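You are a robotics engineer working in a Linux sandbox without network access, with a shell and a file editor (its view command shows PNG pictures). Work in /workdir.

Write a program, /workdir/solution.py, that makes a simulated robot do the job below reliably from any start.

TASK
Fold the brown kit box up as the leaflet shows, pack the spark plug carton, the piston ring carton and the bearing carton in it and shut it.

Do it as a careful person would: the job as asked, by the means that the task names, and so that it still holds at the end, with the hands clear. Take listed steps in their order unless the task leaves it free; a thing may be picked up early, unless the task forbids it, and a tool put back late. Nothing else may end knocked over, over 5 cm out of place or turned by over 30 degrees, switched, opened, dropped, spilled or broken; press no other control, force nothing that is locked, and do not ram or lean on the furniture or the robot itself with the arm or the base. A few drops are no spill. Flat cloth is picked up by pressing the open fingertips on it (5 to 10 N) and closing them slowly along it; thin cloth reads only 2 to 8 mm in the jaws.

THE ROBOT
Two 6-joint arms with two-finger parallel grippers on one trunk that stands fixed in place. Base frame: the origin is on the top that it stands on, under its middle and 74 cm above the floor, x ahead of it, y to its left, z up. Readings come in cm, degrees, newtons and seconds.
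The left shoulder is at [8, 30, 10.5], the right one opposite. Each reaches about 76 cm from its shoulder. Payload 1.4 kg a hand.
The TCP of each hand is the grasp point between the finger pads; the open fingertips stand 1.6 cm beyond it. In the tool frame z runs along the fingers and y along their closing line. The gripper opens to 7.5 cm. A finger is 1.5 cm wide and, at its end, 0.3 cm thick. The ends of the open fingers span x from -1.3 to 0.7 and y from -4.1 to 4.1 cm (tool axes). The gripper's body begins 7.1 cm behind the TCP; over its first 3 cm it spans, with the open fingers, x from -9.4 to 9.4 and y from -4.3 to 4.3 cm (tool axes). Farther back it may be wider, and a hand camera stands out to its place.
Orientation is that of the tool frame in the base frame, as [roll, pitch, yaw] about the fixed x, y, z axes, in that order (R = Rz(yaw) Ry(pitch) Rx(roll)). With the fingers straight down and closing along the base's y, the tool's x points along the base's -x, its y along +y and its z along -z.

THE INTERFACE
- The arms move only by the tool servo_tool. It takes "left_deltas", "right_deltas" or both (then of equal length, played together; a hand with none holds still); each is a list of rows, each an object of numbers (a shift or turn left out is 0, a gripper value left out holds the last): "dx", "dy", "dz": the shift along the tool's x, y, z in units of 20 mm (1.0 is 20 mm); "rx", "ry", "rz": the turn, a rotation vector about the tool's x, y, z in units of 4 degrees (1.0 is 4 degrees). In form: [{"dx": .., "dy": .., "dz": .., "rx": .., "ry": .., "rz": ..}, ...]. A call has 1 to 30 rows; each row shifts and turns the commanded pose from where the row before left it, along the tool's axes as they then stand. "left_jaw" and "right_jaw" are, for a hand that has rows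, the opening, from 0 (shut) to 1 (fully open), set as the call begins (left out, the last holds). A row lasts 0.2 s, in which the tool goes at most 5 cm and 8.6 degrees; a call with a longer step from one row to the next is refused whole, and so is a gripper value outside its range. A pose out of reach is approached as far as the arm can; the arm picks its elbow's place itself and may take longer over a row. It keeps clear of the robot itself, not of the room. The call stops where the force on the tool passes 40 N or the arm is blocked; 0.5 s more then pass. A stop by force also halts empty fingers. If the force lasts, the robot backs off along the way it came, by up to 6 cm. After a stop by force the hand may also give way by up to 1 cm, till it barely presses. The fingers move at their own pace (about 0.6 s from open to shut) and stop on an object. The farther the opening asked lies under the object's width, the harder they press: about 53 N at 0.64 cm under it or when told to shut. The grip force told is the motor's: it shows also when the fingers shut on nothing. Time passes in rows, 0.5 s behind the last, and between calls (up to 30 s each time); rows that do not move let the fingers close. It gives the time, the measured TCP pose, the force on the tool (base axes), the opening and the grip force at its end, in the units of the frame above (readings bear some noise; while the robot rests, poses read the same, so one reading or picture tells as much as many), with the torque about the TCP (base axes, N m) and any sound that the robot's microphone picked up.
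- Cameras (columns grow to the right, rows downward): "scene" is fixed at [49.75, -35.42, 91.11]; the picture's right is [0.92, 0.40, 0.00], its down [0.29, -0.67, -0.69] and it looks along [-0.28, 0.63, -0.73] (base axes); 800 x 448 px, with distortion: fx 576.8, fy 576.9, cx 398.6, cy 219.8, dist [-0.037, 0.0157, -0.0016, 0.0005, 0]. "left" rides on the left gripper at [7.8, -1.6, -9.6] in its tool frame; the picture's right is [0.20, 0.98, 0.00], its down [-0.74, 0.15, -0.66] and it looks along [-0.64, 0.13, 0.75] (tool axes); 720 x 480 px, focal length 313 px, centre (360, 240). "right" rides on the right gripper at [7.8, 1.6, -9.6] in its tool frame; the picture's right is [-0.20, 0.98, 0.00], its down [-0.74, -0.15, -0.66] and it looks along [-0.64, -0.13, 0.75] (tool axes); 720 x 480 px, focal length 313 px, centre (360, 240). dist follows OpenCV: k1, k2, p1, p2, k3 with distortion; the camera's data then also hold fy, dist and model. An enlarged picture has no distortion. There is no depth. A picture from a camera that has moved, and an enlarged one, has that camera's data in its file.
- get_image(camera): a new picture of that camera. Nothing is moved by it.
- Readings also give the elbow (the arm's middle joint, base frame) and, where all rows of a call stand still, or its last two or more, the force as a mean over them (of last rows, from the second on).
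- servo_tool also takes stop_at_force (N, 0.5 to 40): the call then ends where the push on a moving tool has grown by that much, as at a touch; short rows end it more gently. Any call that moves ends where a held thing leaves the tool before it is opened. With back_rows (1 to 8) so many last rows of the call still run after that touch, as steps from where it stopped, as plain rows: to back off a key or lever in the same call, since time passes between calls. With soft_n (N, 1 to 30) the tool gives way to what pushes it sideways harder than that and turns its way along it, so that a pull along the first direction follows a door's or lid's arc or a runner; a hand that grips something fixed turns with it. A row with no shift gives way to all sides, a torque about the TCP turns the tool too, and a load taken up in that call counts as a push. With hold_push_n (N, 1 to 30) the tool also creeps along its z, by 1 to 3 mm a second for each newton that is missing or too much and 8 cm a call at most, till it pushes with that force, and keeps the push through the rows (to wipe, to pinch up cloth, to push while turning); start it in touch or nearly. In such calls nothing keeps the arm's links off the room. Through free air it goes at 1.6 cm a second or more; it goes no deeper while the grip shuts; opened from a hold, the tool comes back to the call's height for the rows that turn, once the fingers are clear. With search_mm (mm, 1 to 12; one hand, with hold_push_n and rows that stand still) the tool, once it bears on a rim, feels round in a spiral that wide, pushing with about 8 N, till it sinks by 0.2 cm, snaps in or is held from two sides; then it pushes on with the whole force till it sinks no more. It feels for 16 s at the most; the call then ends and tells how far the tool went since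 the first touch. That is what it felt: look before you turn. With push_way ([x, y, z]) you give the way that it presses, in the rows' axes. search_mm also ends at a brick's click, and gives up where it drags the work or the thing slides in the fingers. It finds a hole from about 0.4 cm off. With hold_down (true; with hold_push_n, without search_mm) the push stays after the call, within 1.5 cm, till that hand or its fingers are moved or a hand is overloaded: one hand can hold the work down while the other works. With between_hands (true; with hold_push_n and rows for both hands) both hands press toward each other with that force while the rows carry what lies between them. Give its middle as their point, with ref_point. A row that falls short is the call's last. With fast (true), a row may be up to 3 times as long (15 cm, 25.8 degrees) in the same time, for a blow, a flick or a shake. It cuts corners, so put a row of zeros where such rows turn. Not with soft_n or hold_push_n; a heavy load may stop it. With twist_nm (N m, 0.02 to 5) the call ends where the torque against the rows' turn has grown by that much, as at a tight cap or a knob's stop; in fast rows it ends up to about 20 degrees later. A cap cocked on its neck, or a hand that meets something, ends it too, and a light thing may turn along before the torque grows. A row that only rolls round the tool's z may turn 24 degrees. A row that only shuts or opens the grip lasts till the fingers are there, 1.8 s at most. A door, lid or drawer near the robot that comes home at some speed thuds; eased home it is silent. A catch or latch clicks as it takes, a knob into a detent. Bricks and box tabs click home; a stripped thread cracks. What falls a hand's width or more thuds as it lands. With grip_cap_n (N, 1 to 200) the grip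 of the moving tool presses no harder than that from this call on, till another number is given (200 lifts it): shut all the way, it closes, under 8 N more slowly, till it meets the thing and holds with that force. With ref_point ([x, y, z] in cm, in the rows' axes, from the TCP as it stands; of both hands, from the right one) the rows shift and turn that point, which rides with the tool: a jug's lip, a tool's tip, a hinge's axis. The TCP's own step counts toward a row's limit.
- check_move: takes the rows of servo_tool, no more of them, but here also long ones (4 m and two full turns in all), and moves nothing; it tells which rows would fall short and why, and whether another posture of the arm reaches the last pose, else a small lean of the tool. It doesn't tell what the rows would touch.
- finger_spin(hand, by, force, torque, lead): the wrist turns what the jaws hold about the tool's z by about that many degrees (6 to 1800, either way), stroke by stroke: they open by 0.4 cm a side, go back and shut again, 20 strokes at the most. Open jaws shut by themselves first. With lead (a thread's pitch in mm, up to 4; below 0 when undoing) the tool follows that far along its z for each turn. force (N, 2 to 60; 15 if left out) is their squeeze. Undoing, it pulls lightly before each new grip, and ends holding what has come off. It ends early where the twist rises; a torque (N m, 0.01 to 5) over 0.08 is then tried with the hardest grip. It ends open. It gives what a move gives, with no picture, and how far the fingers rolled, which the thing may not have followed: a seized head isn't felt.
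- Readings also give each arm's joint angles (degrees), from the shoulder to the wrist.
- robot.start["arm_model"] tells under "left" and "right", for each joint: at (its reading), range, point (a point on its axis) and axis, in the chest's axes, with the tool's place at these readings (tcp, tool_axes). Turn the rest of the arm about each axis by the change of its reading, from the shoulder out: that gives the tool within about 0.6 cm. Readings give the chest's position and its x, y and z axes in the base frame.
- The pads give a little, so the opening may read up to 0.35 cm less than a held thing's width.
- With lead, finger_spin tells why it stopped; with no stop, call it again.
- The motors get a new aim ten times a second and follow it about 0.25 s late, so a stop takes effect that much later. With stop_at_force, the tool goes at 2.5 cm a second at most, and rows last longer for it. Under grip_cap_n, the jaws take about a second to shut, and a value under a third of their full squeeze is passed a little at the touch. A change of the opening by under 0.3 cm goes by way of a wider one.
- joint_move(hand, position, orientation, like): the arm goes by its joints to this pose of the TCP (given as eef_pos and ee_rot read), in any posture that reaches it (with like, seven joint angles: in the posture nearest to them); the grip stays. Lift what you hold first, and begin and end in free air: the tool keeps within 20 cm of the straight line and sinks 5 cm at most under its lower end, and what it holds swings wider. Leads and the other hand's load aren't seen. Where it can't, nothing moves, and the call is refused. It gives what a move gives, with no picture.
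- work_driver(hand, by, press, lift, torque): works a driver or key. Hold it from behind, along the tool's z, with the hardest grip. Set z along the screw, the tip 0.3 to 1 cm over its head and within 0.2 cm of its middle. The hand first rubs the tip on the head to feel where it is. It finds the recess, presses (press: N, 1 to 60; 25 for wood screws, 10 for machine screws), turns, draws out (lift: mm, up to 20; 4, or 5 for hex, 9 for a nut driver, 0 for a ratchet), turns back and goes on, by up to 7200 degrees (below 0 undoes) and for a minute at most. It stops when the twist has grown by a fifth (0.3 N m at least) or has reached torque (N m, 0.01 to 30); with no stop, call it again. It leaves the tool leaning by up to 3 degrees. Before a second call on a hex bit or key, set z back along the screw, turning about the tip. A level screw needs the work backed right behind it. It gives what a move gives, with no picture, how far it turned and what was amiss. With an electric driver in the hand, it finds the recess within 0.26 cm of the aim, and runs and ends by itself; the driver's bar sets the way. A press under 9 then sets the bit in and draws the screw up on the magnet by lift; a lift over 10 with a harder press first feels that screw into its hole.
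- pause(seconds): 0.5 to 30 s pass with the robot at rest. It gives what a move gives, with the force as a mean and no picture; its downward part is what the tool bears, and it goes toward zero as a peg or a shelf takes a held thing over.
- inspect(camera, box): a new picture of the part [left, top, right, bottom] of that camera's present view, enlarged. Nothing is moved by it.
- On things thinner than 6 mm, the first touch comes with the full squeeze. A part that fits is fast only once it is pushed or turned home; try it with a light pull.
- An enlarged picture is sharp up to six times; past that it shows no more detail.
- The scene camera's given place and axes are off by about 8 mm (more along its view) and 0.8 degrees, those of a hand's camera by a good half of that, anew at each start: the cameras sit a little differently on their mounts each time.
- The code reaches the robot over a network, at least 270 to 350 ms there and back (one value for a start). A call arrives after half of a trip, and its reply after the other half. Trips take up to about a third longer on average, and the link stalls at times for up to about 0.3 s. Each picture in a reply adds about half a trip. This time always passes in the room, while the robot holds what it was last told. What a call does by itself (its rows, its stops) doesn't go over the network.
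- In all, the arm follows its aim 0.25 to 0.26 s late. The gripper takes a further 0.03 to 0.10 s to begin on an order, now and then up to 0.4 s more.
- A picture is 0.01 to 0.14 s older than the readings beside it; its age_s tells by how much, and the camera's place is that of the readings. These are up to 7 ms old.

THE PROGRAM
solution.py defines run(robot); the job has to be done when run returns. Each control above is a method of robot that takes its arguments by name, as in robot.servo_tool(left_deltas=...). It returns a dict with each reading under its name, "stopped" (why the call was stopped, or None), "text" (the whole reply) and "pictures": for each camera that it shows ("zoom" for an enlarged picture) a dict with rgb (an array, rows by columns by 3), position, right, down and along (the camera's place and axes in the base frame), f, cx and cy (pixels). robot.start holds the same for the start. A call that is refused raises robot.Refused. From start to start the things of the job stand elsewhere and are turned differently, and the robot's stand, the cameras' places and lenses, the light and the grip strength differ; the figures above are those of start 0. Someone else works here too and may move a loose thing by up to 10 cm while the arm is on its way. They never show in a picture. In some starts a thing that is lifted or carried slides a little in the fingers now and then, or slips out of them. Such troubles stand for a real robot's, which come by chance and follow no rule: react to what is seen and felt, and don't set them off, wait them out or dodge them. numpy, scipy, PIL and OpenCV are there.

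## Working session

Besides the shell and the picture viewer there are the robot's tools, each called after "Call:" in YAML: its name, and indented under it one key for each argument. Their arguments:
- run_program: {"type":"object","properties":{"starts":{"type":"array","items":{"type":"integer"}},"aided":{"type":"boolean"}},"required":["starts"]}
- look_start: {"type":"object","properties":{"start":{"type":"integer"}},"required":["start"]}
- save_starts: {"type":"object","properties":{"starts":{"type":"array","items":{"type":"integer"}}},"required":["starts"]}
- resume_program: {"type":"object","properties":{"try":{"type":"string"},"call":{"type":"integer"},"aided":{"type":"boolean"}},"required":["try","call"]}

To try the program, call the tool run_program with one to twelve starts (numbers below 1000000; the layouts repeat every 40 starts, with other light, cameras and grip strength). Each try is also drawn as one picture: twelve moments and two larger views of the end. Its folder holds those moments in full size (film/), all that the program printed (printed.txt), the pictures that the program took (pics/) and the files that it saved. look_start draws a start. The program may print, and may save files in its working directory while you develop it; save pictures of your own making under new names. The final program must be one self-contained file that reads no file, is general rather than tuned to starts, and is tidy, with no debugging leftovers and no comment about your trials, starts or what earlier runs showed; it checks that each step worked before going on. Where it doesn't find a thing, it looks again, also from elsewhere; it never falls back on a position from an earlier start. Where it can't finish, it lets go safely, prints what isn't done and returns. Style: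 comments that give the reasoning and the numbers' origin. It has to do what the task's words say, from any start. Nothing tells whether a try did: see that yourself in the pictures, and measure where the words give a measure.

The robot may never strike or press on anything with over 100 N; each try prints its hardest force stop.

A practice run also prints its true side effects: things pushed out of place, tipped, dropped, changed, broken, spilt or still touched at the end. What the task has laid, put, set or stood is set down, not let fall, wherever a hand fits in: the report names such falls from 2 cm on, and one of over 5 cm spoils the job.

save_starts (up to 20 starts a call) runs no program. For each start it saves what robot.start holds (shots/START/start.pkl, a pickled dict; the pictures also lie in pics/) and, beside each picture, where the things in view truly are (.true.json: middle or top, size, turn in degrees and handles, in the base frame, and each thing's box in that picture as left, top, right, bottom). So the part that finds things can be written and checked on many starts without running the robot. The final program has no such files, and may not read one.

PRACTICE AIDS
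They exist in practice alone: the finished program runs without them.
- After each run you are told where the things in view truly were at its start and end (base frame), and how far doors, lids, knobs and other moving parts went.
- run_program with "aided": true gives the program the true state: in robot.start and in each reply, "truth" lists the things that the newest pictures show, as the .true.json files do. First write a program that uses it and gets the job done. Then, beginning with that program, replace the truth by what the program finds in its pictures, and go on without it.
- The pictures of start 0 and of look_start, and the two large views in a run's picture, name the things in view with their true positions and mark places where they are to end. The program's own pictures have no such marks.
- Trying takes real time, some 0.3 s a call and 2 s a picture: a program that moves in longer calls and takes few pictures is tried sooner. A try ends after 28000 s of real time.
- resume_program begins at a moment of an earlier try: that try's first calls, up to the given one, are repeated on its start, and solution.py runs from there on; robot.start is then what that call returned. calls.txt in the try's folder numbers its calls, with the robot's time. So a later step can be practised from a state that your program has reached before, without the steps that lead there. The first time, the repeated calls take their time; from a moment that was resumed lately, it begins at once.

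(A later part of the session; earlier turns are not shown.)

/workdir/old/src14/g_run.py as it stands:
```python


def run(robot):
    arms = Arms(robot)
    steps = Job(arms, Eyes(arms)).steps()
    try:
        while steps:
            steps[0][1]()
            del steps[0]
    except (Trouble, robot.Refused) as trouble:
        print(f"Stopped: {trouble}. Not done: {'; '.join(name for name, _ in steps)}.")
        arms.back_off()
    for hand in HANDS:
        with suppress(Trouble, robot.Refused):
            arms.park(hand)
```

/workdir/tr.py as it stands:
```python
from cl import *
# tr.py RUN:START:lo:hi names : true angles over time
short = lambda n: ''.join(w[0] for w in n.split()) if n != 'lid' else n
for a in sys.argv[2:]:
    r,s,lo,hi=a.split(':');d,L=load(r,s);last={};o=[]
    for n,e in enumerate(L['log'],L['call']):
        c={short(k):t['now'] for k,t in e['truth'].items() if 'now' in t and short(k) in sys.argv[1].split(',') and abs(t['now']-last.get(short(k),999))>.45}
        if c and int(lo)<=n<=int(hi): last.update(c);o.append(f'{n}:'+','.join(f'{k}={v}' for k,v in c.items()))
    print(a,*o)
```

```bash
cd /workdir && cat src/e_fold.py
```

```text
# ---------------------------------------------------------------- hand movements at the box

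DOWN = np.diag([-1.0, 1, -1])
# An aim is a pose of the TCP and the force to push with there, at a point of the tool. A script is a list of steps: each
# sets the opening and the grip, goes through its aims at step cm a row, rests for still rows, and settles if it is exact.
Aim = namedtuple("Aim", "pose force point")
Step = namedtuple("Step", "hand aims jaw grip step still exact", defaults=(None, None, 2.0, 0, False))


class Hold:
    """A hand in a frame: fingers down, closing along its x, the camera toward one end of its y (flip),
    tipped toward -y by tilt. A lean is toward +x."""

    def __init__(self, frame, flip, tilt=0):
        self.frame, self.flip, self.tilt = frame, flip, tilt

    def at(self, x, y, z, lean=0, finger=0, push=(0, 0, 0)):
        """Puts the point of the tips' line that lies finger cm from its middle at (x, y, z)."""
        axes = rot(Y, lean) @ rot(X, self.tilt) @ rot(Z, -90 * self.flip) @ DOWN
        # The tips are 1.2 cm wide, and a tipped hand leads with a corner.
        point = vec(-0.6 * self.flip * np.sign(self.tilt), finger * self.flip, TIP)
        return Aim(self.frame @ pose(axes, vec(x, y, z) - axes @ point), self.frame[:3, :3] @ push, point)

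    def along(self, angle, radius, y=0, **rest):
        """The fingers along a panel that is folded by angle, their tips radius from its crease."""
        return self.at(radius * cos(angle), y, radius * sin(angle), 90 - angle, **rest)


def postures(aims, frames, hand):
    """Joint aims (frames, aims, 6) for aims that are given in each of these frames."""
    poses, forces, points = map(np.array, zip(*aims))
    frames = np.array(frames)
    q = joints(frames[:, None] @ poses, hand)
    loaded = forces.any(1)
    if loaded.any():
        forces = np.einsum("fij,aj->fai", frames[:, :3, :3], forces[loaded])
        q[:, loaded] += give(q[:, loaded].reshape(-1, 6), hand, forces.reshape(-1, 3),
                             np.tile(points[loaded], (len(frames), 1))).reshape(len(frames), -1, 6)
    return q


def script_room(script, frames, card=np.zeros((0, 3))):
    """The least room that the arms have in a list of steps, for each frame it could be played in.
    A hand that pushes is checked both where it is and where it is aimed."""
    frames, room = np.array(frames), np.full(len(frames), 9.0)
    held = {hand: np.tile(joints(parked(hand), hand), (2, len(frames), 1)) for hand in HANDS}
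    for hand, aims, *_ in script:
        aims = aims[:-1:3] + aims[-1:]
        for loaded in (0, 1):
            fit = room > 0
            if not aims or not fit.any():
                continue
            q = postures([aim._replace(force=aim.force * loaded) for aim in aims], frames[fit], hand)
            held[hand][loaded, fit], q = q[:, -1], q.reshape(-1, 6)
            other = held[OTHER[hand]][loaded, fit].repeat(len(aims), 0)
            gaps = np.minimum(own_room(q, hand, loaded), arms_gap({hand: q, OTHER[hand]: other}))
            if loaded:
                # The robot takes itself for blocked when it trails its aim by 15 cm.
                places = frames[fit, None, :3] @ vec(*(aim.pose[:, 3:] for aim in aims))
                gaps = np.minimum(gaps, 15 - np.linalg.norm(link_frames(q, hand)[:, 6, :, 3] - places.reshape(-1, 3), axis=1))
            else:
                # Card gives way, and the balls are some 5 mm too large: a touch counts as just enough room.
                points = (card @ frames[fit, :3, :3].transpose(0, 2, 1) + frames[fit, None, :3, 3]).repeat(len(aims), 0)
                gaps = np.minimum(gaps, 1.8 + 1.5 * wrist_gap(q, hand, points))
            room[fit] = np.minimum(room[fit], gaps.reshape(fit.sum(), -1).min(1))
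    return room


def moved(aim, by, force=None):
    return Aim(by @ aim.pose, by[:3, :3] @ aim.force if force is None else force, aim.point)


def chain(*parts):
    """Where a run of panels ends in a crease's frame; each is given by its length and its angle to the bench."""
    return sum(length * vec(cos(angle), 0, sin(angle)) for length, angle in parts)


def pinch_up(box, hand, flip, tilt, y, name):
    """Lifts a flat panel to about 22 degrees. One fingertip pins the card 1.5 cm inside the crease, the other
    comes along the bench to the panel's cut edge and takes it up as the hand tips inward about the first.
    The hand presses hard only once the tips have slid, since a hard pressed tip that slides jolts the arm.
    They slide under a grip of three times their friction, and hold under one too light for the inner tip to slip."""
    hold, x, press = Hold(box.crease(name), flip, tilt), -1.5, 28
    width = WIDTHS[name] * cos(box.angles[name]) - x - 0.2

    def pressed(opening, force, outer_share):
        aim = hold.at(x, y, 0.05, 3, -opening / 2, -force * Z)
        return aim._replace(point=vec(0, (outer_share - 0.5) * opening * flip, TIP))

    return [Step(hand, [hold.at(x, y, 3.5, 3, -OPEN / 2)], jaw=OPEN),
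            Step(hand, [hold.at(x, y, 0.2, 3, -OPEN / 2), pressed(OPEN, 17, 0.35)], step=1, still=1),
            Step(hand, [pressed(width, 17, 0.35)], jaw=width - 0.35, grip=20, still=5),
            Step(hand, [pressed(width, press, 0.3)], step=1),
            Step(hand, [], jaw=0, grip=15, still=2),
            Step(hand, [hold.at(x, y, 0.05, -lean, -width / 2, -press * Z) for lean in range(0, 41, 8)], step=1),
            Step(hand, [hold.at(x, y, 0.2, -30, -OPEN / 2)], jaw=OPEN, still=1),
            Step(hand, [hold.at(x, y, 4, -15, -OPEN / 2)])]


def scoop(box, hand, flip, tilt, y, name):
    """Takes hold of a panel that is only just lifted. The outer finger goes deep under its edge,
    clear of the bench, and wedges it up as the jaws shut."""
    hold, opening, lean = Hold(CREASES[name], flip, tilt), 3.0, 36
    edge, _, high = apply(np.linalg.inv(CREASES[name]) @ box.panels[name] @ CREASES[name], WIDTHS[name] * X)
    depth = min(2.8, high / cos(lean))
    x, z = edge - depth * sin(lean) - 0.5, high - depth * cos(lean) - 0.1

    def at(x, z):
        return hold.at(x, y, max(z, 0.4), lean, opening / 2)

    return [Step(hand, [at(edge + 1.2, max(4, high + 1))], jaw=opening),
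            Step(hand, [at(edge + 1.2, z)], step=1.5, exact=True),
            Step(hand, [at(x, z)], step=0.6),
            Step(hand, [hold.at(x - 0.5, y, z + 0.5, lean)], jaw=0, grip=35, step=0.4, still=3)]


def grip_wall(box, hand, flip, tilt, y, name):
    """Takes a standing panel from above, the fingertips 2.3 cm from its crease."""
    hold, angle = Hold(box.crease(name), flip, tilt), box.angles[name]
    return [Step(hand, [hold.along(angle, WIDTHS[name] + 2.5, y)], jaw=3.5),
            Step(hand, [hold.along(angle + 3, 2.3, y)]),
            Step(hand, [], jaw=0, grip=45, still=3)]


def crease_over(box, hand, flip, tilt, y, name, top):
    """Folds a panel over to top and holds it there for 5 s, while the crease sets; it then springs back by a third
    and 17 degrees. Past upright the hand also bears down, or the crease would lift the box instead of bending."""
    hold, angle, width = Hold(box.crease(name), flip, tilt), box.angles[name], WIDTHS[name]
    taking, rest = (scoop if angle < 45 else grip_wall)(box, hand, flip, tilt, y, name), 0.68 * top - 17
    return taking + [
        Step(hand, [hold.along(a, 2.3, y, push=vec(1, 0, min(0, 80 - a) / 12))
                    for a in np.linspace(max(54, angle), top, 10)], still=24),
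        Step(hand, [hold.along(a, 2.5, y) for a in np.linspace(top, rest + 20, 5)]),
        Step(hand, [hold.along(rest + 8, 3, y)], jaw=4, still=1),
        Step(hand, [hold.along(rest + 2, width + 2.5, y)])]


def set_wall(box, hand, flip, tilt, y, name, angle):
    """Leads a panel that is creased already to a slightly different angle."""
    hold = Hold(box.crease(name), flip, tilt)
    return grip_wall(box, hand, flip, tilt, y, name) + [
        Step(hand, [hold.along(angle, 2.3, y, push=-3 * Z)], still=2),
        Step(hand, [hold.along(angle, 2.3, y)], jaw=3.5, still=1),
        Step(hand, [hold.along(angle, 8, y)])]


def pin(hand, y, flip, heading, lean, level=0):
    """Three steps: over a point of the box's middle line, down on it with 21 N, and up again. The hand leans
    toward a heading, away from the other. Its fingers widen to one side, so their tips stand to the other."""
    hold = Hold(planar(0, y, heading), flip)
    over, touch, press = (hold.at(0, 1.6 * flip, level + z, lean, push=-force * Z) for z, force in ((8, 0), (0.6, 0), (0.3, 21)))
    return [Step(hand, [over], jaw=0.5, step=3), Step(hand, [touch, press], step=1.5), Step(hand, [touch, over], step=3)]


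def wipe_ear(box, hand, flip, lean, name, top):
    """While the other hand pins the box down, one fingertip sweeps an ear round its upright crease, 4.2 cm out on its
    6 cm. The tip goes low, but rises with the ear, which swings upward as its side leans out."""
    s, e = np.sign(PANELS[name][1])
    side = box.angles[PANELS[name][0]]
    hold, radius, opening = Hold(np.eye(4), e, -42 * e), 4.2, 4.5

    def at(angle, z=0, force=0):
        x = HALF_WIDTH - radius * sin(angle) + (0.3 + 3 * cos(side)) * max(cos(angle), 0)
        z += np.interp(angle, (-5, 50, 110), (1.1, 1.9, 1.4)) + radius * cos(side) * max(sin(angle), 0)
        return hold.at(s * x, e * (HALF_DEPTH + radius * cos(angle)), z, s * np.interp(angle, (50, 100), (8, 0)),
                       s * opening / 2, force * vec(-s * cos(angle), -e * sin(angle), 0))

    start = min(box.angles[name], 60) - 24
    *down, up = pin(OTHER[hand], 14 if e < 0 else -9.5, flip, -90 * e, lean)
    return down + [
        Step(hand, [at(start, 6.5)], jaw=opening),
        Step(hand, [at(start)], exact=True),
        Step(hand, [at(a, force=1 + a / 80) for a in np.linspace(start + 20, top, 10)], step=1.5, still=16),
        Step(hand, [at(110), at(80), at(65), at(65, 6)]), up]


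def lead_front(box, hand, flip, tilt):
    """Takes the inner wall and leads the front wall up by it, to 75 degrees; it then rests at about 45."""
    hold = Hold(CREASES["front wall"], flip, tilt)
    *down, up = pin(OTHER[hand], 4, -flip, 90, 42)

    def at(wall, curl, force=0, along=2.9):
        place = chain((WALL, wall), (WIDTHS["wall top"], wall + curl / 4), (along, wall + curl))
        return hold.at(*place, 90 - wall - curl, push=force * vec(-1, 0, -0.3))

    return down + scoop(box, hand, flip, tilt, 0, "inner wall") + [
        Step(hand, [at(*angles, 5) for angles in np.linspace((5, 50), (75, 25), 7)], still=12),
        Step(hand, [at(56, 25, 3), at(40, 25)]),
        Step(hand, [], jaw=3.5, still=1),
        Step(hand, [at(42, 25, along=7.5)]), up]


def crease_top(box, hand, flip, tilt, y):
    """The wall top is too narrow to fold by itself, so the jaws clamp it together with the inner wall, their tips
    at its crease. They turn to 138 degrees, pressing the front wall down; the crease then rests at about 60."""
    hold, wall = Hold(CREASES["front wall"], flip, tilt), box.angles["front wall"]
    inner = sum(box.angles[name] for name in FRONT)
    start = max(wall + 8, inner - 17)

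    def at(wall, angle, force=0, out=0):
        return hold.at(*chain((WALL + 0.05, wall), (out, inner)) + y * Y, 90 - angle, push=-force * Z)

    return [Step(hand, [at(wall, inner, out=7.5)], jaw=3.5),
            Step(hand, [at(wall, start, out=1), at(wall - 2, start)], step=1.5, exact=True),
            Step(hand, [], jaw=0, grip=200, still=3),
            Step(hand, [at(*each) for each in np.linspace((wall - 4, start + 12, 2), (8, 138, 8.6), 7)], still=18),
            Step(hand, [at(20, 136, 4), at(34, 132, 2), at(28, 98)]),
            Step(hand, [], jaw=3, still=1),
            Step(hand, [hold.at(3, y, 9.5, -10)])]


def seat_tabs(hand, hold):
    """Tabs and slots match to about 1 mm. The hardest grip squeezes the tabs a little beyond the slots, and a grip of 9 N lets
    them back over them. It also lets the fingers slide down the walls, and their friction takes the inner wall along."""
    def at(z, weight):
        return hold.at(0.2, 0, z, finger=0.5, push=(-4.5, 0, -weight))

    return [Step(hand, [at(1.2, 0)], jaw=0, grip=200, step=1, still=5),
            Step(hand, [at(0.5, 24)], jaw=0, grip=9, step=0.6, still=3),
            Step(hand, [at(0.5, 2)], step=1),
            Step(hand, [hold.at(-0.3, 0, 1.2)], jaw=3, grip=40, still=2),
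            Step(hand, [hold.at(-0.3, 0, 8.5)])]


def roll_front(box, hand, flip, tilt):
    """The outer fingertip raises the front wall and keeps it against the ears, while the inner one comes down behind
    the inner wall and folds it in. Walls that stand so already, with their tabs on the floor, are just taken again."""
    hold, push = Hold(CREASES["front wall"], flip, tilt), 9
    *down, up = pin(OTHER[hand], 4.3, -flip, 90, 53)

    def at(lean, opening, radius=3.6, wall=90, push=push, weight=2):
        return hold.at(*chain((radius, wall), (0.2, wall - 90)), lean, opening / 2, chain((push, wall + 90), (weight, -90)))

    def before(x, z, lean=56):
        return hold.at(x, 0, z, lean, OPEN / 2)

    if box.angles["front wall"] > 80:
        steps = [Step(hand, [hold.at(-0.5, 0, 8.5)], jaw=3.4), Step(hand, [hold.at(-0.5, 0, 1.5)], step=1.5)]
    else:
        steps = [Step(hand, [before(9, 9, 20), before(11, 5)], jaw=OPEN),
                 Step(hand, [before(8, 1.5), before(5, 0.6), before(3.4, 0.6)]),
                 Step(hand, [at(56, OPEN, wall=wall, push=push * wall / 90) for wall in range(30, 91, 15)], step=1.5),
                 Step(hand, [at(38, 5)], jaw=5, grip=40, step=1),
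                 Step(hand, [at(20, 3.4)], jaw=3.4, step=1),
                 Step(hand, [at(5, 3.4, 3.1, weight=3), at(0, 3.4, 1.2, weight=10)], step=1)]
    return down + steps + seat_tabs(hand, hold) + [up]


LID = WIDTHS["lid"]
LAID, RAISED = dict(zip(BACK, (16, 0, 62))), dict(zip(BACK, (90, 58)))


def behind_lid(flip, tilt, wall, lid, along=9.5, off=0.3, force=2, inward=0):
    """Shut fingertips at the lid's outer face, along cm from its crease, when back wall and lid stand at these angles."""
    angle = wall + lid
    return Hold(CREASES["back wall"], flip, tilt).at(
        *chain((WALL, wall), (along, angle), (off, angle - 90)), np.clip(195 - angle, 42, 62),
        push=chain((force, angle + 90), (inward, 180)))


def before_flap(y, z, force=0):
    """Fingertips that point at the flap from the front, 45 degrees down."""
    return Hold(np.eye(4), -1, 45).at(0, y - 0.95, z - 0.74, push=force * Y)


def flap_edge(box):
    return apply(box.panels["lid flap"], (0, 29.5, 0))[1:]


def crease_back(box, hand, flip, tilt, pin_flip, lean, level):
    """Takes the flap and leads the back wall up by it, to 54 degrees, with a pull that spares the lid's own crease. The wrist
    cannot follow so far, so the flap opens a little and is folded again afterwards. The lid is left at 15 degrees:
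    low enough to pack over, high enough for a finger to get under."""
    hold, start = Hold(CREASES["back wall"], flip, tilt), [box.angles[name] for name in BACK]
    *down, up = pin(OTHER[hand], 3.6, pin_flip, -90, lean, level)

    def at(wall, lid, flap, pull=0, along=2.6):
        place = chain((WALL, wall), (LID, wall + lid), (along, wall + lid + flap))
        return hold.at(*place, 90 - wall - lid - flap, push=chain((pull, wall + 45)))

    return down + grip_wall(box, hand, flip, tilt, 0, "lid flap") + [
        Step(hand, [at(*each) for each in np.linspace((*start, 0), (54, 12, 45, 3), 7)], still=10),
        Step(hand, [at(35, 5, 70, 1), at(15, -3, 108)], still=10),
        Step(hand, [at(15, -3, 72)]),
        Step(hand, [], jaw=3.5, still=1),
        Step(hand, [at(15, 0, 62, along=7)]), up]


def raise_lid(box, hand, flip, tilt, front_tilt):
    """Shut fingertips push the lid over from behind, as near to the back wall as they can get, while the other hand
    presses on the front wall so that the box stays put. At the end that hand has let go, so a wing that misses
    the box cannot be crushed, and waits before the flap."""
    at, other, lid = partial(behind_lid, flip, tilt), OTHER[hand], box.angles["lid"]
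    on_front = partial(Hold(pose(rot(Z, 90)), flip, front_tilt).at, lean=-60)
    wall, bend = max(box.angles["back wall"], 11 - 0.7 * lid), np.clip(lid + 9, 25, 60)
    along, (y, z) = np.interp(wall + lid, (20, 60), (10.5, 5)), flap_edge(box.folded(RAISED))
    start = at(wall, lid, along, 2.4, 0)
    steps = [Step(hand, [moved(start, planar(0, 5, 0)), start], jaw=0),
             Step(hand, [at(*each) for each in np.linspace((wall, lid, along), (90, bend, min(along + 2, 9.5)), 5)]
                  + [at(91, max(bend, 42))])]
    if wall + lid < 125:
        steps = [Step(other, [on_front(-5.2, 0, 9)], jaw=0),
                 Step(other, [on_front(-5.2, 0, 6), on_front(-5.2, 0, 5.7, push=(2, 0, -14))], step=1.5, still=1),
                 *steps,
                 Step(other, [on_front(-5.2, 0, 6.2), on_front(-11, 0, 7.5)])]
    return steps + [Step(hand, [at(90, 60)], step=1, still=1), Step(other, [before_flap(y - 4, z - 1)], jaw=4)]


def lower_lid(hand, flip, tilt):
    """Lets a raised lid sink back on the fingertips, so that it does not spring."""
    at = partial(behind_lid, flip, tilt, force=0)
    return [Step(hand, [at(angle, 30) for angle in range(90, 14, -15)] + [at(5, 20), at(5, 20, 17)])]


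def tuck_flap(box, hand):
    """Bends the flap in by its edge, till that hangs behind the inner wall (y = -6, 5.5 cm high)."""
    y, z = flap_edge(box) - (0, 1)
    return [Step(hand, [before_flap(y - 4, z), before_flap(y - 1.2, z)], exact=True),
            Step(hand, [before_flap(y, z), before_flap(y / 2 - 2.4, z / 4 + 5.25, 2.5), before_flap(-4.6, 7, 4.5)], step=1)]


def press_lid(box, hand, flip, tilt):
    """Presses the lid 2 degrees past level and holds it there for 3 s, so that its crease sets."""
    at = partial(behind_lid, flip, tilt)
    return [Step(hand, [at(90, 75, off=3, force=0)], jaw=0),
            Step(hand, [at(90, 92, force=8, inward=1.5)], step=1, still=14),
            Step(hand, [at(90, 90, off=1, force=0), at(90, 90, off=8, force=0)])]


def close_lid(box, hand, flip, tilt):
    """The other hand bends the flap in and keeps it so till its edge is down behind the front wall."""
    return tuck_flap(box, OTHER[hand]) + [
        Step(hand, [behind_lid(flip, tilt, 87, 85, force=7, inward=2.5)], step=1),
        Step(OTHER[hand], [before_flap(-9, 7.5)])] + press_lid(box, hand, flip, tilt)[1:]


def shut_lid(box, hand, flip, tilt, front_tilt):
    return raise_lid(box, hand, flip, tilt, front_tilt) + close_lid(box.folded(RAISED), hand, flip, tilt)


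def slide(gripping, frames):
    """Takes hold of a thing in three steps and slides it through these frames, against 1 to 2 N of friction."""
    over, onto, grip = gripping
    hand, held = onto.hand, onto.aims[-1]
    ways = headings(np.array(frames)[:, :3] @ held.pose[:, 3])
    return [step._replace(aims=[moved(aim, frames[0]) for aim in step.aims]) for step in gripping] + [
        Step(hand, [moved(held, frame, 1.5 * way) for frame, way in zip(frames, ways)], step=2.5, still=1),
        Step(hand, [moved(held, frames[-1], 0 * Z)], jaw=3, still=1),
        Step(hand, [moved(over.aims[0], frames[-1])])]


def slide_box(box, hand, flip, tilt, name, frames):
    return slide(grip_wall(box, hand, flip, tilt, 0, name), frames)


def slide_tray(hand, flip, tilt, spot, frames):
    """The rim stands only 6 mm over the tray's floor, so the inner fingertip rests on that as the jaws shut."""
    hold = Hold(planar(*spot), flip, tilt)
    return slide([Step(hand, [hold.at(0, 0, 4)], jaw=3.2),
                  Step(hand, [hold.at(0, 0, 0.35, push=-4 * Z)], step=1.2),
                  Step(hand, [], jaw=0, grip=200, still=3)], frames)


def headings(points):
    """The way that a track runs at each of its points; it fades where the track stands still."""
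    ways = np.gradient(points, axis=0)
    return ways / np.hypot(np.linalg.norm(ways, axis=1), 0.3)[:, None]


def drag(hand, flip, tilt, spot, frames):
    """Slides the flat blank through these frames under the open fingertips. They hold on it with a friction of
    about 1, and it on the bench with about 0.5. They stand abreast, so that the pull lifts neither."""
    press, ways = 14, headings(frames[:, :3] @ vec(*spot, 0, 1))
    x, y, _ = np.einsum("fij,fi->j", frames[:, :3, :3], ways)
    hold = Hold(planar(*spot, atan2(y, x) + 90), flip, tilt)
    over, touch, down = (hold.at(0, 0, z, push=-force * Z) for z, force in ((4, 0), (CARD, 0), (CARD, press)))
    return [Step(hand, [moved(over, frames[0])], jaw=OPEN),
            Step(hand, [moved(aim, frames[0]) for aim in (touch, down)]),
            Step(hand, [moved(down, frame, press * (0.5 * way - Z)) for frame, way in zip(frames, ways)], step=1.5, still=2),
            Step(hand, [moved(aim, frames[-1]) for aim in (touch, over)])]


def shove(hand, flip, frames):
    """Pushes the shut box along by its front wall; two fingertips wide apart keep it from turning."""
    hold = Hold(np.eye(4), flip, 35 - 10 * flip)
    aims = [hold.at(0, -11, 8), hold.at(0, -11, 2), hold.at(0, -8.1, 2)]
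    return [Step(hand, [moved(aim, frames[0]) for aim in aims], jaw=OPEN),
            Step(hand, [moved(aims[2], frame) for frame in frames] + [moved(aim, frames[-1]) for aim in aims[::-1]], step=1.5)]


def take(hand, hold, opening):
    """The fingertips go to 3 mm over the tray's floor."""
    return [Step(hand, [hold.at(0, 0, 6.5)], jaw=OPEN, exact=True),
            Step(hand, [hold.at(0, 0, 3.2)], jaw=opening, exact=True),
            Step(hand, [hold.at(0, 0, 0.7)], step=1.2, exact=True),
            Step(hand, [], jaw=0, grip=25, still=5),
            Step(hand, [hold.at(0, 0, 7.5)], step=1.5)]


def lay(hand, hold, opening):
    """The carton is eased down till the soft arm leans on it a little; only then do the jaws open."""
    return [Step(hand, [hold.at(0, 0, 7.5), hold.at(0, 0, 3.4)], exact=True),
            Step(hand, [hold.at(0, 0, 0.35)], step=0.8, still=1),
            Step(hand, [], jaw=opening, still=2),
            Step(hand, [hold.at(0, 0, 7.5)], step=1.5)]
```

```bash
cd /workdir && cat src/f_job.py src/g_run.py
```

```text
# ---------------------------------------------------------------- the job

FLIPS = (1, -1)
ORIGIN = (0, 0, 0)
# A script, the ways to put the hands to the box for it, and the angles that it should leave.
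Task = namedtuple("Task", "script ways outcome")
AMPLE = 3.5  # room that still suffices when the box comes to lie 2 cm or 5 degrees off
# The pole and the arms' feet; only flat card passes under them.
POSTS = vec((0, 0), *choices([5], (-36, -30, -24, 24, 30, 36)))
# Where each carton goes on the box's floor, and the heading along which the jaws close there. All keep
# 1 cm or more from one another and from where the lid's wings and flap come down.
BERTHS = {"spark plug carton": (0, 3.6, 90), "piston ring carton": (-3.4, -1.4, 0), "bearing carton": (3.5, -1.1, 0)}


def frames_of(places):
    x, y, yaw = np.reshape(places, (-1, 3)).T
    return np.array([[cos(yaw), -sin(yaw), 0 * x, x], [sin(yaw), cos(yaw), 0 * x, y],
                     [0 * x, 0 * x, 1 + 0 * x, 0 * x], [0 * x, 0 * x, 0 * x, 1 + 0 * x]]).transpose(2, 0, 1)


def is_near(place, goal, distance, turn):
    return np.hypot(*(goal - place)[:2]) < distance and abs(wrap(goal[2] - place[2])) < turn


def holds(tilts, spots):
    """The ways to put a hand to a thing, the plainest first."""
    return [(hand, flip, tilt, spot) for tilt, spot, hand, flip in choices(tilts, spots, HANDS, FLIPS)]


def facing(tilts, *more):
    """The ways for a hand to work on the end of the box that faces its arm, the camera and the fingers pointing outward."""
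    return [(hand, SIDE[hand], -tilt * SIDE[hand], *rest) for tilt, *rest, hand in choices(tilts, *more, HANDS)]


def roomiest(script, ways, frame=np.eye(4), *card):
    """The first way to play a script that has ample room, else the one with the most; and that room."""
    best = (ways[0], -np.inf)
    for way in ways:
        if (room := script_room(script(*way), [frame], *card)[0]) > best[1]:
            best = (way, room)
        if room > 2.5:
            break
    return best


def slide_way(thing, goal, turn, low, high):
    """Places that lead a thing to goal, drawn in where it would reach beyond the least or the greatest x and y."""
    shift = (goal - thing.place)[:2]
    way = thing.place + np.linspace(0, 1, 3 + int(np.hypot(*shift) / 4 + abs(turn) / 10))[:, None] * (*shift, turn)
    reach = frames_of(way)[:, :2, :3] @ np.vstack(thing.at(ORIGIN).pieces()).T
    way[1:-1, :2] = np.clip(way[:, :2], low - reach.min(2), high - reach.max(2))[1:-1]
    return way


def tray_way(tray, goal):
    return slide_way(tray, goal, wrap(goal[2] - tray.place[2]), (12, -99), (FAR_LIMIT, 99))


def drag_ways(box, places):
    """A pressed panel resists being turned, the less the farther it slides meanwhile. So the best spots
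    for the fingertips are those with the longest way; they must also be clear of edges that stand up."""
    spots = vec(*choices((-8.5, 8.5), (-7, 0, 7)), *choices((-7, 7), [20]), *choices([0], (-12, 0, 10, 17, 24)))
    spots = spots[np.linalg.norm(spots[:, None] - box.standing()[:, :2], axis=2).min(1, initial=99) > 9.5]
    tracks = frames_of(places)[:, :2] @ np.insert(spots, [2, 2], (0, 1), 1).T
    lengths = np.linalg.norm(np.diff(tracks[:8], axis=0), axis=1).sum(0)
    order = [index for index in np.argsort(-lengths) if lengths[index] > 0.4 * lengths.max()]
    return [way for spot in spots[order] for way in holds((0, 15, -15), [tuple(spot)])]


def attempts(count, complaint):
    """Counts the tries at a step, and gives up with the complaint if the loop is not left before they run out."""
    yield from range(count)
    raise Trouble(complaint)


def edge_spots(name):
    """Where along its crease a panel has a straight edge for the fingers, clear of the inner wall's tabs."""
    reach = 0.5 if "wing" in name else 1.8 if name == "inner wall" else 3
    return 0, -reach, reach


def pinching(name):
    return Task(partial(pinch_up, name=name), holds((0, -10, 10), edge_spots(name)), {name: 24})


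def creasing(name, top, rest):
    """A side that is folded far over bends its ears back against the bench."""
    ears = {ear: -18 for ear in FOLDS if PANELS[ear][0] == name and top > 135}
    ways = holds((0, -12, 12, -20, 20) + (-27, 27) * (name in WINGS and top > 135), edge_spots(name))
    return Task(partial(crease_over, name=name, top=top), ways, {name: rest, **ears})


class Job:
    """The steps of the job. It keeps what was last seen of each thing, and counts how often each way to do a task failed."""

    def __init__(self, arms, eyes):
        self.arms, self.eyes = arms, eyes
        self.box = self.tray = self.tray_home = self.cartons = self.tray_hand = None
        self.wary, self.failures = True, Counter()

    # ------------------------------------------------------------ looking and acting

    def look(self, *outcomes, places=()):
        """Finds the box after a step that should have left it with one of these sets of angles, or at one of these places."""
        guesses = [*map(self.box.folded, outcomes), *map(self.box.at, places), self.box]
        self.keep_above(guesses)
        self.box = self.eyes.find_box(guesses, outcomes[0] if outcomes else ())
        self.keep_above([self.box])

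    def keep_above(self, boxes):
        self.arms.safe_height = max(9, *(box.edge_points()[:, 2].max() + 2.5 for box in boxes))

    def fix_angles(self, angles):
        """From now on these creases are held by the box itself, so their angles need not be seen."""
        self.eyes.locked.update(angles)
        self.box = self.box.folded(angles)

    def check_unmoved(self, hand):
        """Someone may have moved the box while the hand was on its way. After an alarm it is looked for
        with care, so the next check is left out."""
        self.wary = not self.wary or self.eyes.glance(hand, self.box) is not None
        if not self.wary:
            raise Trouble("the box is no longer where it was")

    def play(self, steps, frame=np.eye(4), away=HANDS, check=False):
        """Plays steps in a frame; the hands that are away travel there first. Tells whether all went through."""
        arms, away, leader = self.arms, set(away), steps[0].hand
        aims = [postures(step.aims, [frame], step.hand)[0] if step.aims else [] for step in steps]
        try:
            if away:
                own = np.vstack([q for step, q in zip(steps, aims) if step.hand == leader and step.aims])
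                gap = arms_gap({leader: own, OTHER[leader]: arms.posture(OTHER[leader])}).min()
                if gap < 5 or arms.route(leader, tool_pose(own[0], leader))[1] < 1:
                    arms.park(OTHER[leader])
            for step, q in zip(steps, aims):
                hand = step.hand
                way = [tool_pose(each, hand) for each in q]
                if hand in away:
                    away.remove(hand)
                    arms.travel(hand, way[0], step.jaw)
                    if check and hand == leader:
                        self.check_unmoved(hand)
                arms.move(hand, way, step.jaw, step.grip, step.step, still=step.still)
                if step.exact:
                    arms.settle(hand)
        except Trouble as trouble:
            print("Backing off:", trouble)
            arms.back_off()
            return False
        return True

    def untried(self, ways, purpose):
        """The ways that have failed least at this."""
        least = min(self.failures[way, purpose] for way in ways)
        return [way for way in ways if self.failures[way, purpose] == least]

    def work(self, task, *other_outcomes):
        """Does a task in the best of its ways, and looks at what came of it."""
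        purpose = tuple(task.outcome.items())
        way = self.make_room(task._replace(ways=self.untried(task.ways, purpose)))
        played = self.play(task.script(self.box.at(ORIGIN), *way), self.box.frame, check=True)
        self.look(task.outcome, *other_outcomes)
        short = any(self.box.angles[name] < 0.75 * angle for name, angle in task.outcome.items() if angle > 20)
        self.failures[way, purpose] += self.wary and (short or not played)

    def slide(self, script, ways, places, check=True):
        """Slides a thing through as many of these places as one hold lasts. Gives where it may have got to."""
        ways = self.untried(ways, "slide")
        for count in np.unique(np.geomspace(2, len(places), 8).round().astype(int))[::-1]:
            sliding = partial(script, frames=frames_of(places[:count]))
            way, room = roomiest(sliding, ways)
            if room > 1.5:
                break
        if self.play(sliding(*way), check=check):
            return places[[count - 1]]
        self.failures[way, "slide"] += 1
        return places[[count // 2, count - 1]]

    # ------------------------------------------------------------ making room

    def clear_at(self, box, places, margin, slack=0):
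        """Whether the box would lie clear of the robot and the leaflet at each place, and by margin of the tray."""
        outline = box.at(ORIGIN).edge_points()[::6]
        points = np.einsum("fij,nj->fni", frames_of(places)[:, :3], np.insert(outline, 3, 1, 1))
        at_post = (np.linalg.norm(points[:, :, None, :2] - POSTS, axis=3).min(2) < 7 - min(slack, 2)) & (outline[:, 2] > 0.7)
        return ~((self.tray.distance(points) < margin) | at_post | (points[..., 0] > FAR_LIMIT + min(slack, 1))).any(1)

    def box_way(self, goal, turn):
        """Places that lead the box to goal, 2.5 cm clear of the tray."""
        side = SIDE[self.tray_hand]
        near, far = sorted((side * (min(side * self.tray.pieces()[0][:, 1]) - 2.5), -99 * side))
        return slide_way(self.box, goal, turn, (-8, near), (FAR_LIMIT - 0.1, far))

    def way_to(self, goal):
        """The better of the two ways round to goal, after the count of its places that are not clear."""
        turn = wrap(goal[2] - self.box.place[2])
        turns = [turn] + [turn - np.copysign(360, turn)] * int(abs(turn) > 120)
        ways = [self.box_way(goal, turn) for turn in turns]
        return min(((np.sum(~self.clear_at(self.box, way, 1)[2:]), way) for way in ways), key=first)

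    def move_box(self, goal):
        """Slides the box by a side that stands, or else under the fingertips, for as long as it comes nearer."""
        for attempt in range(8):
            before, box, places = self.box.place, self.box.at(ORIGIN), self.way_to(goal)[1]
            if walls := [name for name in SIDES if box.angles[name] > 50]:
                ends = self.slide(partial(slide_box, box), holds((0, 20, -20), walls), places)
            else:
                ends = self.slide(drag, drag_ways(box, places), places)
            self.look(places=ends)
            if is_near(self.box.place, goal, 3, 7) or len(ends) == 1 and is_near(self.box.place, before, 0.7, 2):
                return

    def move_tray(self, goal):
        """Slides the tray by its rim, taken where the fingers are clear of the cartons. Those ride along."""
        for attempt in range(6):
            if is_near(self.tray.place, goal, 2, 8):
                return
            tray = self.tray
            cartons = np.vstack([carton.pieces(7)[0] for carton in self.cartons.values()])
            ways = holds((0, 12, -12), choices((6.3, -6.3), (0, -7, 7), [0]) + choices([0], (12.3, -12.3), [90]))
            rooms = [finger_room(slide_tray(*way, [tray.frame] * 2)[1].aims[0].pose, 3.2, cartons) for way in ways]
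            ways = [way for way, room in zip(ways, rooms) if room >= min(0.6, np.median(rooms))]
            end = self.slide(slide_tray, ways, tray_way(tray, goal), check=False)[0]
            self.tray = self.eyes.find_block(tray.at(end))
            for name, carton in self.cartons.items():
                if tray.distance(carton.frame[:3, 3]) < 0:
                    self.cartons[name] = carton.at(place_of(self.tray.frame @ np.linalg.inv(tray.frame) @ carton.frame))
        if not is_near(self.tray.place, goal, 4, 20):
            raise Trouble("the tray does not go where it should")

    def rooms_at(self, box, task, places):
        """The room that the best way to do a task has, with the box at each of these places."""
        rooms = np.zeros(len(places))
        for way in task.ways:
            short = rooms < AMPLE
            room = script_room(task.script(box, *way), frames_of(places[short]), box.standing(task.outcome))
            rooms[short] = np.maximum(rooms[short], room)
        return rooms

    def station(self, tasks, around):
        """The place for the box that gives the arms most room for one task after another, and lies nearest."""
        boxes = list(itertools.accumulate((task.outcome for task in tasks), Box.folded, initial=self.box.at(ORIGIN)))
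        places = vec(*choices(range(16, 35, 2), range(-24, 25, 2), range(-180, 180, 8)))
        costs = np.hypot(*(places - around).T[:2]) / 40 + abs(wrap(places[:, 2] - around[2])) / 120
        best = (-np.inf, self.box.place)
        for near in np.array_split(np.argsort(costs), 20):
            if best[0] > AMPLE - costs[near[0]]:
                break
            near = near[np.all([self.clear_at(box, places[near], 4.5) for box in boxes], 0)]
            worth = AMPLE - costs[near]
            for box, task in zip(boxes, tasks):
                near, worth = near[worth > best[0]], worth[worth > best[0]]
                worth = np.minimum(worth, self.rooms_at(box, task, places[near]) - costs[near])
            for index in np.argsort(-worth)[:4]:
                best = max(best, (worth[index] - self.way_to(places[near[index]])[0] / 2, places[near[index]]), key=first)
        return best[1]

    def make_room(self, task):
        """The best way to do a task, after moving the box to where the arms have room for it."""
        for attempt in range(6):
            box = self.box.at(ORIGIN)
            way, room = roomiest(partial(task.script, box), task.ways, self.box.frame, box.standing(task.outcome))
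            if room > 1.5 / (1 + attempt) and self.clear_at(box, [self.box.place], 3.5 / (1 + attempt), attempt)[0]:
                return way
            if not is_near(self.box.place, goal := self.station([task], self.box.place), 1.2, 2.5):
                self.move_box(goal)
        raise Trouble("there is no room for the arms")

    # ------------------------------------------------------------ the steps

    def clear_bench(self):
        """The hands can work together only in the middle, so the tray is slid aside for the while,
        crosswise before one arm. That arm gets the box's front, which is the shorter end."""
        self.box, self.tray, self.cartons = self.eyes.find_all()
        self.tray_hand = "left" if self.tray.place[1] > self.box.place[1] else "right"
        side, yaw = SIDE[self.tray_hand], self.tray.place[2]
        if min(self.tray.pieces()[0][:, 1] * side) < 23:
            self.tray_home = self.tray.place
            self.move_tray(vec(29.5, 31 * side, yaw + wrap(90 - yaw, 180)))
            self.look()
        first_side = self.far_first(SIDES)[0]
        self.move_box(self.station([pinching(first_side), creasing(first_side, 112, 62)], vec(22, 0, self.box.place[2])))
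        self.box = self.eyes.find_box([self.box], count=8)

    def lift_edge(self, name):
        """At 19 degrees a panel's edge is 1.5 cm up and a finger passes under it with ease; at 13 it just does."""
        for attempt in attempts(12, f"the {name} does not come off the bench"):
            if self.box.angles[name] + (name == "inner wall") * self.box.angles["wall top"] > np.clip(21 - 2 * attempt, 13, 19):
                return
            self.work(pinching(name))

    def fold_panel(self, name, top, rest):
        """One hold cannot turn from under a flat panel to far beyond upright, so a first fold goes to 112 degrees only."""
        for attempt in attempts(6, f"the {name} does not stay up"):
            self.lift_edge(name)
            if self.box.angles[name] < 45:
                self.work(creasing(name, 112, 62))
            if self.box.angles[name] >= 45 and top > 112:
                self.work(creasing(name, top, rest))
            if self.box.angles[name] > min(rest - 5, 84) - 2 * attempt:
                return

    def far_first(self, names):
        """The arms have most room at the side of the box that is turned away from them."""
        return sorted(names, key=lambda name: -self.box.crease(name)[0, 3])

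    def set_side(self, name, least, most):
        """A crease rests anywhere within some 10 degrees, and springs back by 3 from where it is led."""
        now = self.box.angles[name]
        if not least <= now <= most:
            angle = most + 1 if now < least else most - 5
            self.work(Task(partial(set_wall, name=name, angle=angle), holds((0, 20, -20, 35, -35), [0]), {name: most - 2}))

    def raise_sides(self):
        for side in self.far_first(SIDES):
            self.fold_panel(side, 155, 89)
            # The inner wall's edge can be pinched up only while there is little in the hand's way.
            self.lift_edge("inner wall")

    def fold_ear(self, name, top):
        """The side leans out a little meanwhile, so that the ear swings in clear of the floor.
        One that springs back too far is bent farther the next time."""
        side, ways = PANELS[name][0], choices(HANDS, FLIPS, (20, 35, 50))
        for attempt in attempts(5, f"the {name} does not stay in"):
            self.set_side(side, 76, 86)
            self.work(Task(partial(wipe_ear, name=name, top=top), ways, {side: 82, name: 92}))
            if self.box.angles[name] > 87 - 3 * attempt:
                return
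            top += 3 * (self.box.angles[name] > 70)

    def fold_ears(self):
        for (end, top), side in choices((("back", 146), ("front", 144)), HANDS):
            self.fold_ear(f"{side} {end} ear", top)

    def lock_front(self):
        """Creases the front wall, then its top, and rolls both over the ears; what is seen decides which comes next.
        The sides must stand square by then, or the ears stick up under the wall top. A click tells that the tabs are in."""
        ways = facing((10, 0, 20))
        led, creased, sprung, locked = (dict(zip(FRONT, angles))
                                        for angles in ((45, 5, 18), (25, 62, 12), (52, 63, 30), (89.5, 84, 95)))
        for attempt in attempts(9, "the inner wall's tabs do not click into their slots"):
            self.arms.heard = ""
            wall, top, inner = (self.box.angles[name] for name in FRONT)
            if wall > 80 or top + inner > 55:
                for name in self.far_first(SIDES) if wall <= 80 else ():
                    self.set_side(name, 88, 93)
                self.work(Task(roll_front, ways, locked), sprung)
            elif wall > 30:
                self.work(Task(crease_top, holds((0, 10, -10, 20, -20), (0, -2, 2)), creased))
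            else:
                self.lift_edge("inner wall")
                self.work(Task(lead_front, ways, led))
            if "click" in self.arms.heard and self.box.angles["front wall"] > 80:
                self.fix_angles({**locked, **dict.fromkeys((*SIDES, "left front ear", "right front ear"), 90.3)})
                return

    def plan_transfer(self, name):
        """A hand, its holds at the carton and at the berth, and the carton's width between the jaws."""
        carton, berth = self.cartons[name], self.box.frame @ planar(*BERTHS[name])
        edges = self.box.edge_points()
        around = np.vstack([edges[edges[:, 2] > 1]] + [self.cartons[other].pieces(7)[0] for other in BERTHS if other != name])
        plans = []
        for hand, flip, tilt, axis, turn in choices(HANDS, FLIPS, (0, 15, -15, 30, -30), (0, 1), (0, 180)):
            width = carton.size[axis]
            ends = [Hold(carton.frame @ planar(0, 0, 90 * axis), flip, tilt), Hold(berth @ planar(0, 0, turn), flip, tilt)]
            if width < OPEN - 1.5:
                room = script_room(take(hand, ends[0], OPEN) + lay(hand, ends[1], OPEN), [np.eye(4)])[0]
                fingers = [min(1, finger_room(hold.at(0, 0, 0.5).pose, width + wider, around))
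                           for hold, wider in zip(ends, (2, 1))]
                plans.append((min(room, 1.5) + min(room, 4) / 8 + sum(fingers) - abs(tilt) / 100, hand, *ends, width))
        return max(plans, key=first)[1:]

    def transfer(self, name):
        """Takes a carton to its berth. Tells whether it was still in the jaws when they laid it down."""
        arms, carton = self.arms, self.cartons[name]
        hand, source, berth, width = self.plan_transfer(name)
        # From just above it the camera sees the carton best, and whether it is still there.
        found = self.play(take(hand, source, OPEN)[:1]) and spot([self.eyes.picture(hand)], carton, 3, 0.3)
        if not found:
            return False
        source.frame = found.frame @ np.linalg.inv(carton.frame) @ source.frame
        if not self.play(take(hand, source, width + 2.2)[1:], away=()) or arms.opening(hand) < 1.2:
            return False
        opening = arms.opening(hand) + 1.1
        self.play([Step(hand, [berth.at(0, 0, arms.safe_height)])])
        self.wary = not self.wary or self.eyes.glance(hand, self.box) is not None
        if arms.opening(hand) < 1.2:
            return False
        if not self.wary:
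            self.play(lay(hand, source, opening))
            return False
        self.cartons[name] = found.at(place_of(berth.frame @ np.linalg.inv(source.frame) @ found.frame))
        steps = lay(hand, berth, opening)
        held = self.play(steps[:2], away=()) and arms.opening(hand) > 1.2
        return self.play(steps[2:], away=()) and held

    def is_packed(self, carton):
        """The wings come down 8.4 cm from the middle, the flap 5.6 cm before it, and the back ears stand 6.4 behind."""
        x, y, _ = apply(np.linalg.inv(self.box.frame), carton.pieces()[0]).T
        return max(abs(x)) < 7.8 and min(y) > -5.1 and max(y) < 5.8

    def pack(self, name):
        """Goes on till the carton has been laid down and is then seen where it should lie."""
        laid = False
        for attempt in range(9):
            self.cartons[name] = self.eyes.find_block(self.cartons[name])
            if laid and self.is_packed(self.cartons[name]):
                return
            self.look()
            laid = self.transfer(name)
        if not self.is_packed(self.eyes.find_block(self.cartons[name])):
            raise Trouble("it does not come to lie in the box")

    def fold_lid_edges(self):
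        """The wings must rest at over 90 degrees to pass inside the sides. The flap is folded less, since it is its
        spring against the front wall that keeps the lid shut; it is lifted first, while no wing is in the way."""
        self.lift_edge("lid flap")
        for name in self.far_first(WINGS):
            self.fold_panel(name, 158, 93)
        self.fold_panel("lid flap", 112, 52)
        self.check_wings()
        self.lift_back()

    def lift_back(self, level=0):
        """Level is the height of what lies on the box's floor where the other hand holds it down."""
        for attempt in attempts(5, "the back wall does not come off the bench"):
            if self.box.crease("lid flap")[2, 3] > 3.2 - attempt / 4:
                return
            self.work(Task(partial(crease_back, level=level), facing((35, 20), FLIPS, (25, 15)), LAID))

    def check_wings(self):
        """Looks at each wing afresh, and folds it again if it stands out too far to enter the box."""
        for name in WINGS:
            self.look({name: self.box.angles[name]})
            if self.box.angles[name] < 80:
                self.fold_panel(name, 158, 93)
            if self.box.angles[name] < 90:
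                self.work(Task(partial(set_wall, name=name, angle=115), holds((0, 20, -20, 35, -35), [0]), {name: 92}))

    def swing_lid(self):
        """Raises the lid and, if it is then seen where it should be, closes it. A wing that
        lands on a side stops the lid at 41 degrees, and the box slides 3 cm instead."""
        way = self.make_room(Task(shut_lid, self.untried(facing((20, 35), (0, 20, -20)), "shut"), RAISED))
        self.failures[way, "shut"] += 1
        if self.play(raise_lid(self.box.at(ORIGIN), *way), self.box.frame, check=True):
            raised = self.box.folded(RAISED)
            blocked = raised.folded({"lid": 41}).at(place_of(raised.frame @ planar(0, -3, 0)))
            self.box = self.eyes.glance(OTHER[way[0]], raised, blocked, self.box, names=["lid"]) or raised
            if self.box.angles["back wall"] > 70:
                free = self.box.angles["lid"] > 50
                self.play(close_lid(self.box.at(ORIGIN), *way[:3]) if free else lower_lid(*way[:3]), self.box.frame, away=())

    def shut(self):
        """Back wall and lid add up to 180 degrees when the lid lies level; it must do so with the hands off it."""
        shut, *sprung = (dict(zip(BACK, angles))
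                         for angles in ((88, 95, 85), (85, 64, 70), (45, 20, 65), (45, 42, 45), (5, 20, 60)))
        self.look({name: self.box.angles[name] for name in BACK})
        for attempt in attempts(6, "the lid does not stay shut"):
            if self.box.angles["back wall"] + self.box.angles["lid"] > 162:  # the flap's edge is inside
                self.work(Task(press_lid, choices(HANDS, FLIPS, (0, 20, -20)), shut))
            else:
                if attempt > 1:
                    self.check_wings()
                self.lift_back(level=CARTONS["spark plug carton"].size[2])
                self.swing_lid()
                self.look(shut, *sprung)
            if self.box.angles["back wall"] + self.box.angles["lid"] > 176:
                self.fix_angles({**shut, **dict.fromkeys(WINGS, 92)})
                return

    def return_tray(self):
        """Pushes the shut box out of the tray's way, if need be, and slides the tray back to where it stood."""
        if self.tray_home is None:
            return
        self.tray = self.eyes.find_block(self.tray)
        way = [self.tray.at(place) for place in tray_way(self.tray, self.tray_home)]
        for attempt in range(4):
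            places = self.box.place - np.arange(0, 50, 2)[:, None] * Y * SIDE[self.tray_hand]
            gaps = vec(*(min(tray.distance(self.box.at(place).edge_points()).min() for tray in way) for place in places))
            if gaps[0] > 3:
                break
            self.look(places=self.slide(shove, choices(HANDS, FLIPS), places[:np.argmax(gaps > 5) + 1]))
        self.move_tray(self.tray_home)

    def steps(self):
        return [("find the things and make room", self.clear_bench),
                ("raise the sides", self.raise_sides),
                ("fold the ears in", self.fold_ears),
                ("roll the front wall over and lock it", self.lock_front),
                ("fold the lid's wings and flap", self.fold_lid_edges),
                *((f"pack the {name}", partial(self.pack, name)) for name in BERTHS),
                ("shut the lid", self.shut),
                ("put the tray back", self.return_tray)]


def run(robot):
    """Does the steps in turn. If one cannot be done, it lets go and tells what is left."""
    arms = Arms(robot)
    steps = Job(arms, Eyes(arms)).steps()
    try:
        while steps:
            steps[0][1]()
            del steps[0]
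    except (Trouble, robot.Refused) as trouble:
        print(f"Stopped: {trouble}. Not done: {'; '.join(name for name, _ in steps)}.")
        arms.back_off()
    for hand in HANDS:
        with suppress(Trouble, robot.Refused):
            arms.park(hand)
```

```bash
cd /workdir && ./olq 62:95 | tail -90; python3 tr.py fw,wt,iw 62:95:0:330 | tail -70
```

```text
[62:95] == 0 find the things and make call 0 clock 0; 16 search [27.1,-11,138.6]; 29 [26.2,-10.6,137.5] d[-0.8,-0.4,-0.5]; 31 blue [31.4,26.5,-255.5]; 33 black [31.4,26.2,-347]; 36 yellow [29.4,34.4,-347]; 38 blue [31.2,26.5,-527]; 40 green [33.2,18.4,-347]; 40 MT [29.5,31,-270]; 49 black [29,31.2,-274] d[-0.5,-0.2,0]; 51 [26.2,-10.6,137.6] d[-0.8,-0.4,-0.4]; 51 MB [22,0,140]; 59 [22.6,-1.4,143.1] d[-1,-0.3,0.1]; 76 [22.8,-1.4,143.1] d[-0.8,-0.3,0.1]; errors [-0.6,-0.1,0.3,0.9,-3.8,-1.9,0.1,0.1,0,-0,-0.4,0.1,0.4,-0.2,-0.4,-0.1,0,-0] [-0.1,0.1,0.7,0.3,-0.6,-2.4,-0.1,-0.1,-0.2,-0.1,-1,-0.1,0.1,-0.3,0.8,-0.2,-0,-0.1]; == 1 raise the sides call 76 clock 201; 76 > pu ls R -1 0 0 5.7; 89 [22.4,-1.3,143.5] ls=20(20); 89 > co ls R -1 12 0 3.4; 102 [22.6,-0.8,143.9] ls=64(64); 102 > co ls R -1 12 0 4.5; 114 [22.4,-0.4,143.6] ls=88(89) lfe=-21(-21) lbe=-21(-21); 114 > pu iw L 1 0 0 3.8; 114 FAULT box off by [-5.7,6.2,-4.2]; 116 GLANCE fails; Backing off: the box is no longer where it was; 119 [22.3,-0.6,143.7] iw=-0(-0); 119 > pu iw L 1 0 0 3.8; 131 [22.1,-0.9,143.9] iw=16(15); 131 > pu iw L 1 0 -1.8 3.1; 143 [22,-1,142.5] iw=56(54); 143 MB [26,-2,140]; 153 [26.6,-2,139.6]; 153 > pu rs R 1 0 0 3.4; !162 ['row 11 R: force 40 N; the commanded pose is now the measured on']; 166 [26.7,-2.2,139.2] rs=20(19); 166 > co rs L -1 20 0 2.8; 182 [26.7,-2,138.9] d[-1.2,1.6,-0.2] rs=73(60) WRONG; 182 > co rs R 1 -12 0 2.3; 197 [26.3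,-2.3,138.5] rs=88(90) rfe=-22(-24) rbe=-24(-24); == 2 fold the ears in call 197 clock 529; 197 MB [28,-2,148]; 209 [28.5,-2.8,147.1]; 209 > wipe_ear lbe R 1 20 3.6; 226 [28.2,-2.7,147] ls=76(76) lbe=98(96); 226 MB [26,-2,148]; 237 [25.6,-1.5,148.2]; 237 > set_wall rs L -1 20 0 3.6; 247 [25.7,-1.3,148.4] rs=82(80); 247 MB [30,0,-180]; 257 [30.5,-0.7,179.2]; 257 > wipe_ear rbe R 1 20 3.6; 273 [30.3,-1,178.9] rs=78(79) rbe=92(93); 273 > wipe_ear lfe L -1 20 2.6; 287 [30.1,-0.5,179.2] ls=74(74) lfe=94(93); 287 > wipe_ear rfe L -1 20 2.7; 302 [30.3,-0.7,179.1] rs=79(79) rfe=93(92); == 3 roll the front wall over and lock it call 302 clock 783; 302 > set_wall ls R -1 35 0 2.6; 312 [29.8,-0.9,178.5] ls=89(90); 312 > set_wall rs L -1 0 0 2.8; 323 [30.3,-1.2,178.3] rs=91(91); 323 > roll_front  L 1 -10 3.7; 347 [30.4,-1.6,176.1] fw=43(52) wt=84(33) iw=32(75) rfe=96(89) WRONG; 347 > roll_front  L 1 0 3.0; !357 ['row 3 L: the held thing L the tool']; 377 [30.3,-2.1,175.4] fw=51(52) wt=37(34) iw=69(75) rfe=95(89); 377 > roll_front  L 1 -20 3.7; 377 FAULT box off by [4,-3.4,-5.4]; 380 GLANCE fails; Backing off: the box is no longer where it was; 391 [30.4,-2,175.7] fw=55(52) wt=13(34) iw=94(75) rfe=97(89); 391 > roll_front  L 1 -20 3.7; 416 [30.4,-2.5,175.1] fw=49(52) wt=9(34) iw=88(75) rfe=97(89); 416 MB [28,-10,-4]; 430 [29.1,-8,47.8] fw=59(52) wt=9(34) iw=91(75); 441 [28.2,-9.4,-4] fw=59(52) wt=9(34) iw=91(74); 441 > roll_front  R -1 0 3.1; 466 [28.5,-9.2,-3.5] fw=58(52) wt=5(34) iw=98(75); 466 > roll_front  R -1 10 2.6; 490 [28.6,-9.1,-3] fw=59(52) wt=3(34) iw=99(75); 490 > set_wall rs R -1 20 0 6.0; 501 [27.9,-8.9,-3.3] fw=57(52) wt=3(34) iw=100(75) rs=90(91); 501 MB [30,-10,4]; 511 [30.5,-10.5,3.7] wt=3(34) iw=101(74); 511 > roll_front  R -1 20 2.4; !521 ['row 3 R: the held thing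 L the tool']; 541 [30.4,-9.7,4.4] fw=54(52) wt=19(34) iw=90(75); 541 > set_wall rs R 1 20 0 3.2; 555 [29.5,-9.8,1.4] wt=18(34) iw=88(75) rs=90(90); 555 > roll_front  R -1 10 3.1; 583 [29.5,-9.6,1.6] fw=54(52) wt=40(34) iw=67(75); 583 > roll_front  R -1 20 3.1; 608 [29.6,-9.5,2.2] fw=51(52) wt=68(34) iw=39(75); TROUBLE the inner wall's tabs do not click into their slots
62:95:0:330 0:fw=-0.0,iw=0.0,wt=-0.0 124:wt=0.6 127:iw=40.1,wt=8.1 128:iw=14.9,wt=2.4 136:iw=19.4 138:iw=22.3,wt=4.7 139:iw=102.3,wt=13.1 140:iw=54.0,wt=3.2 175:iw=53.5 330:iw=55.0,fw=1.6
```

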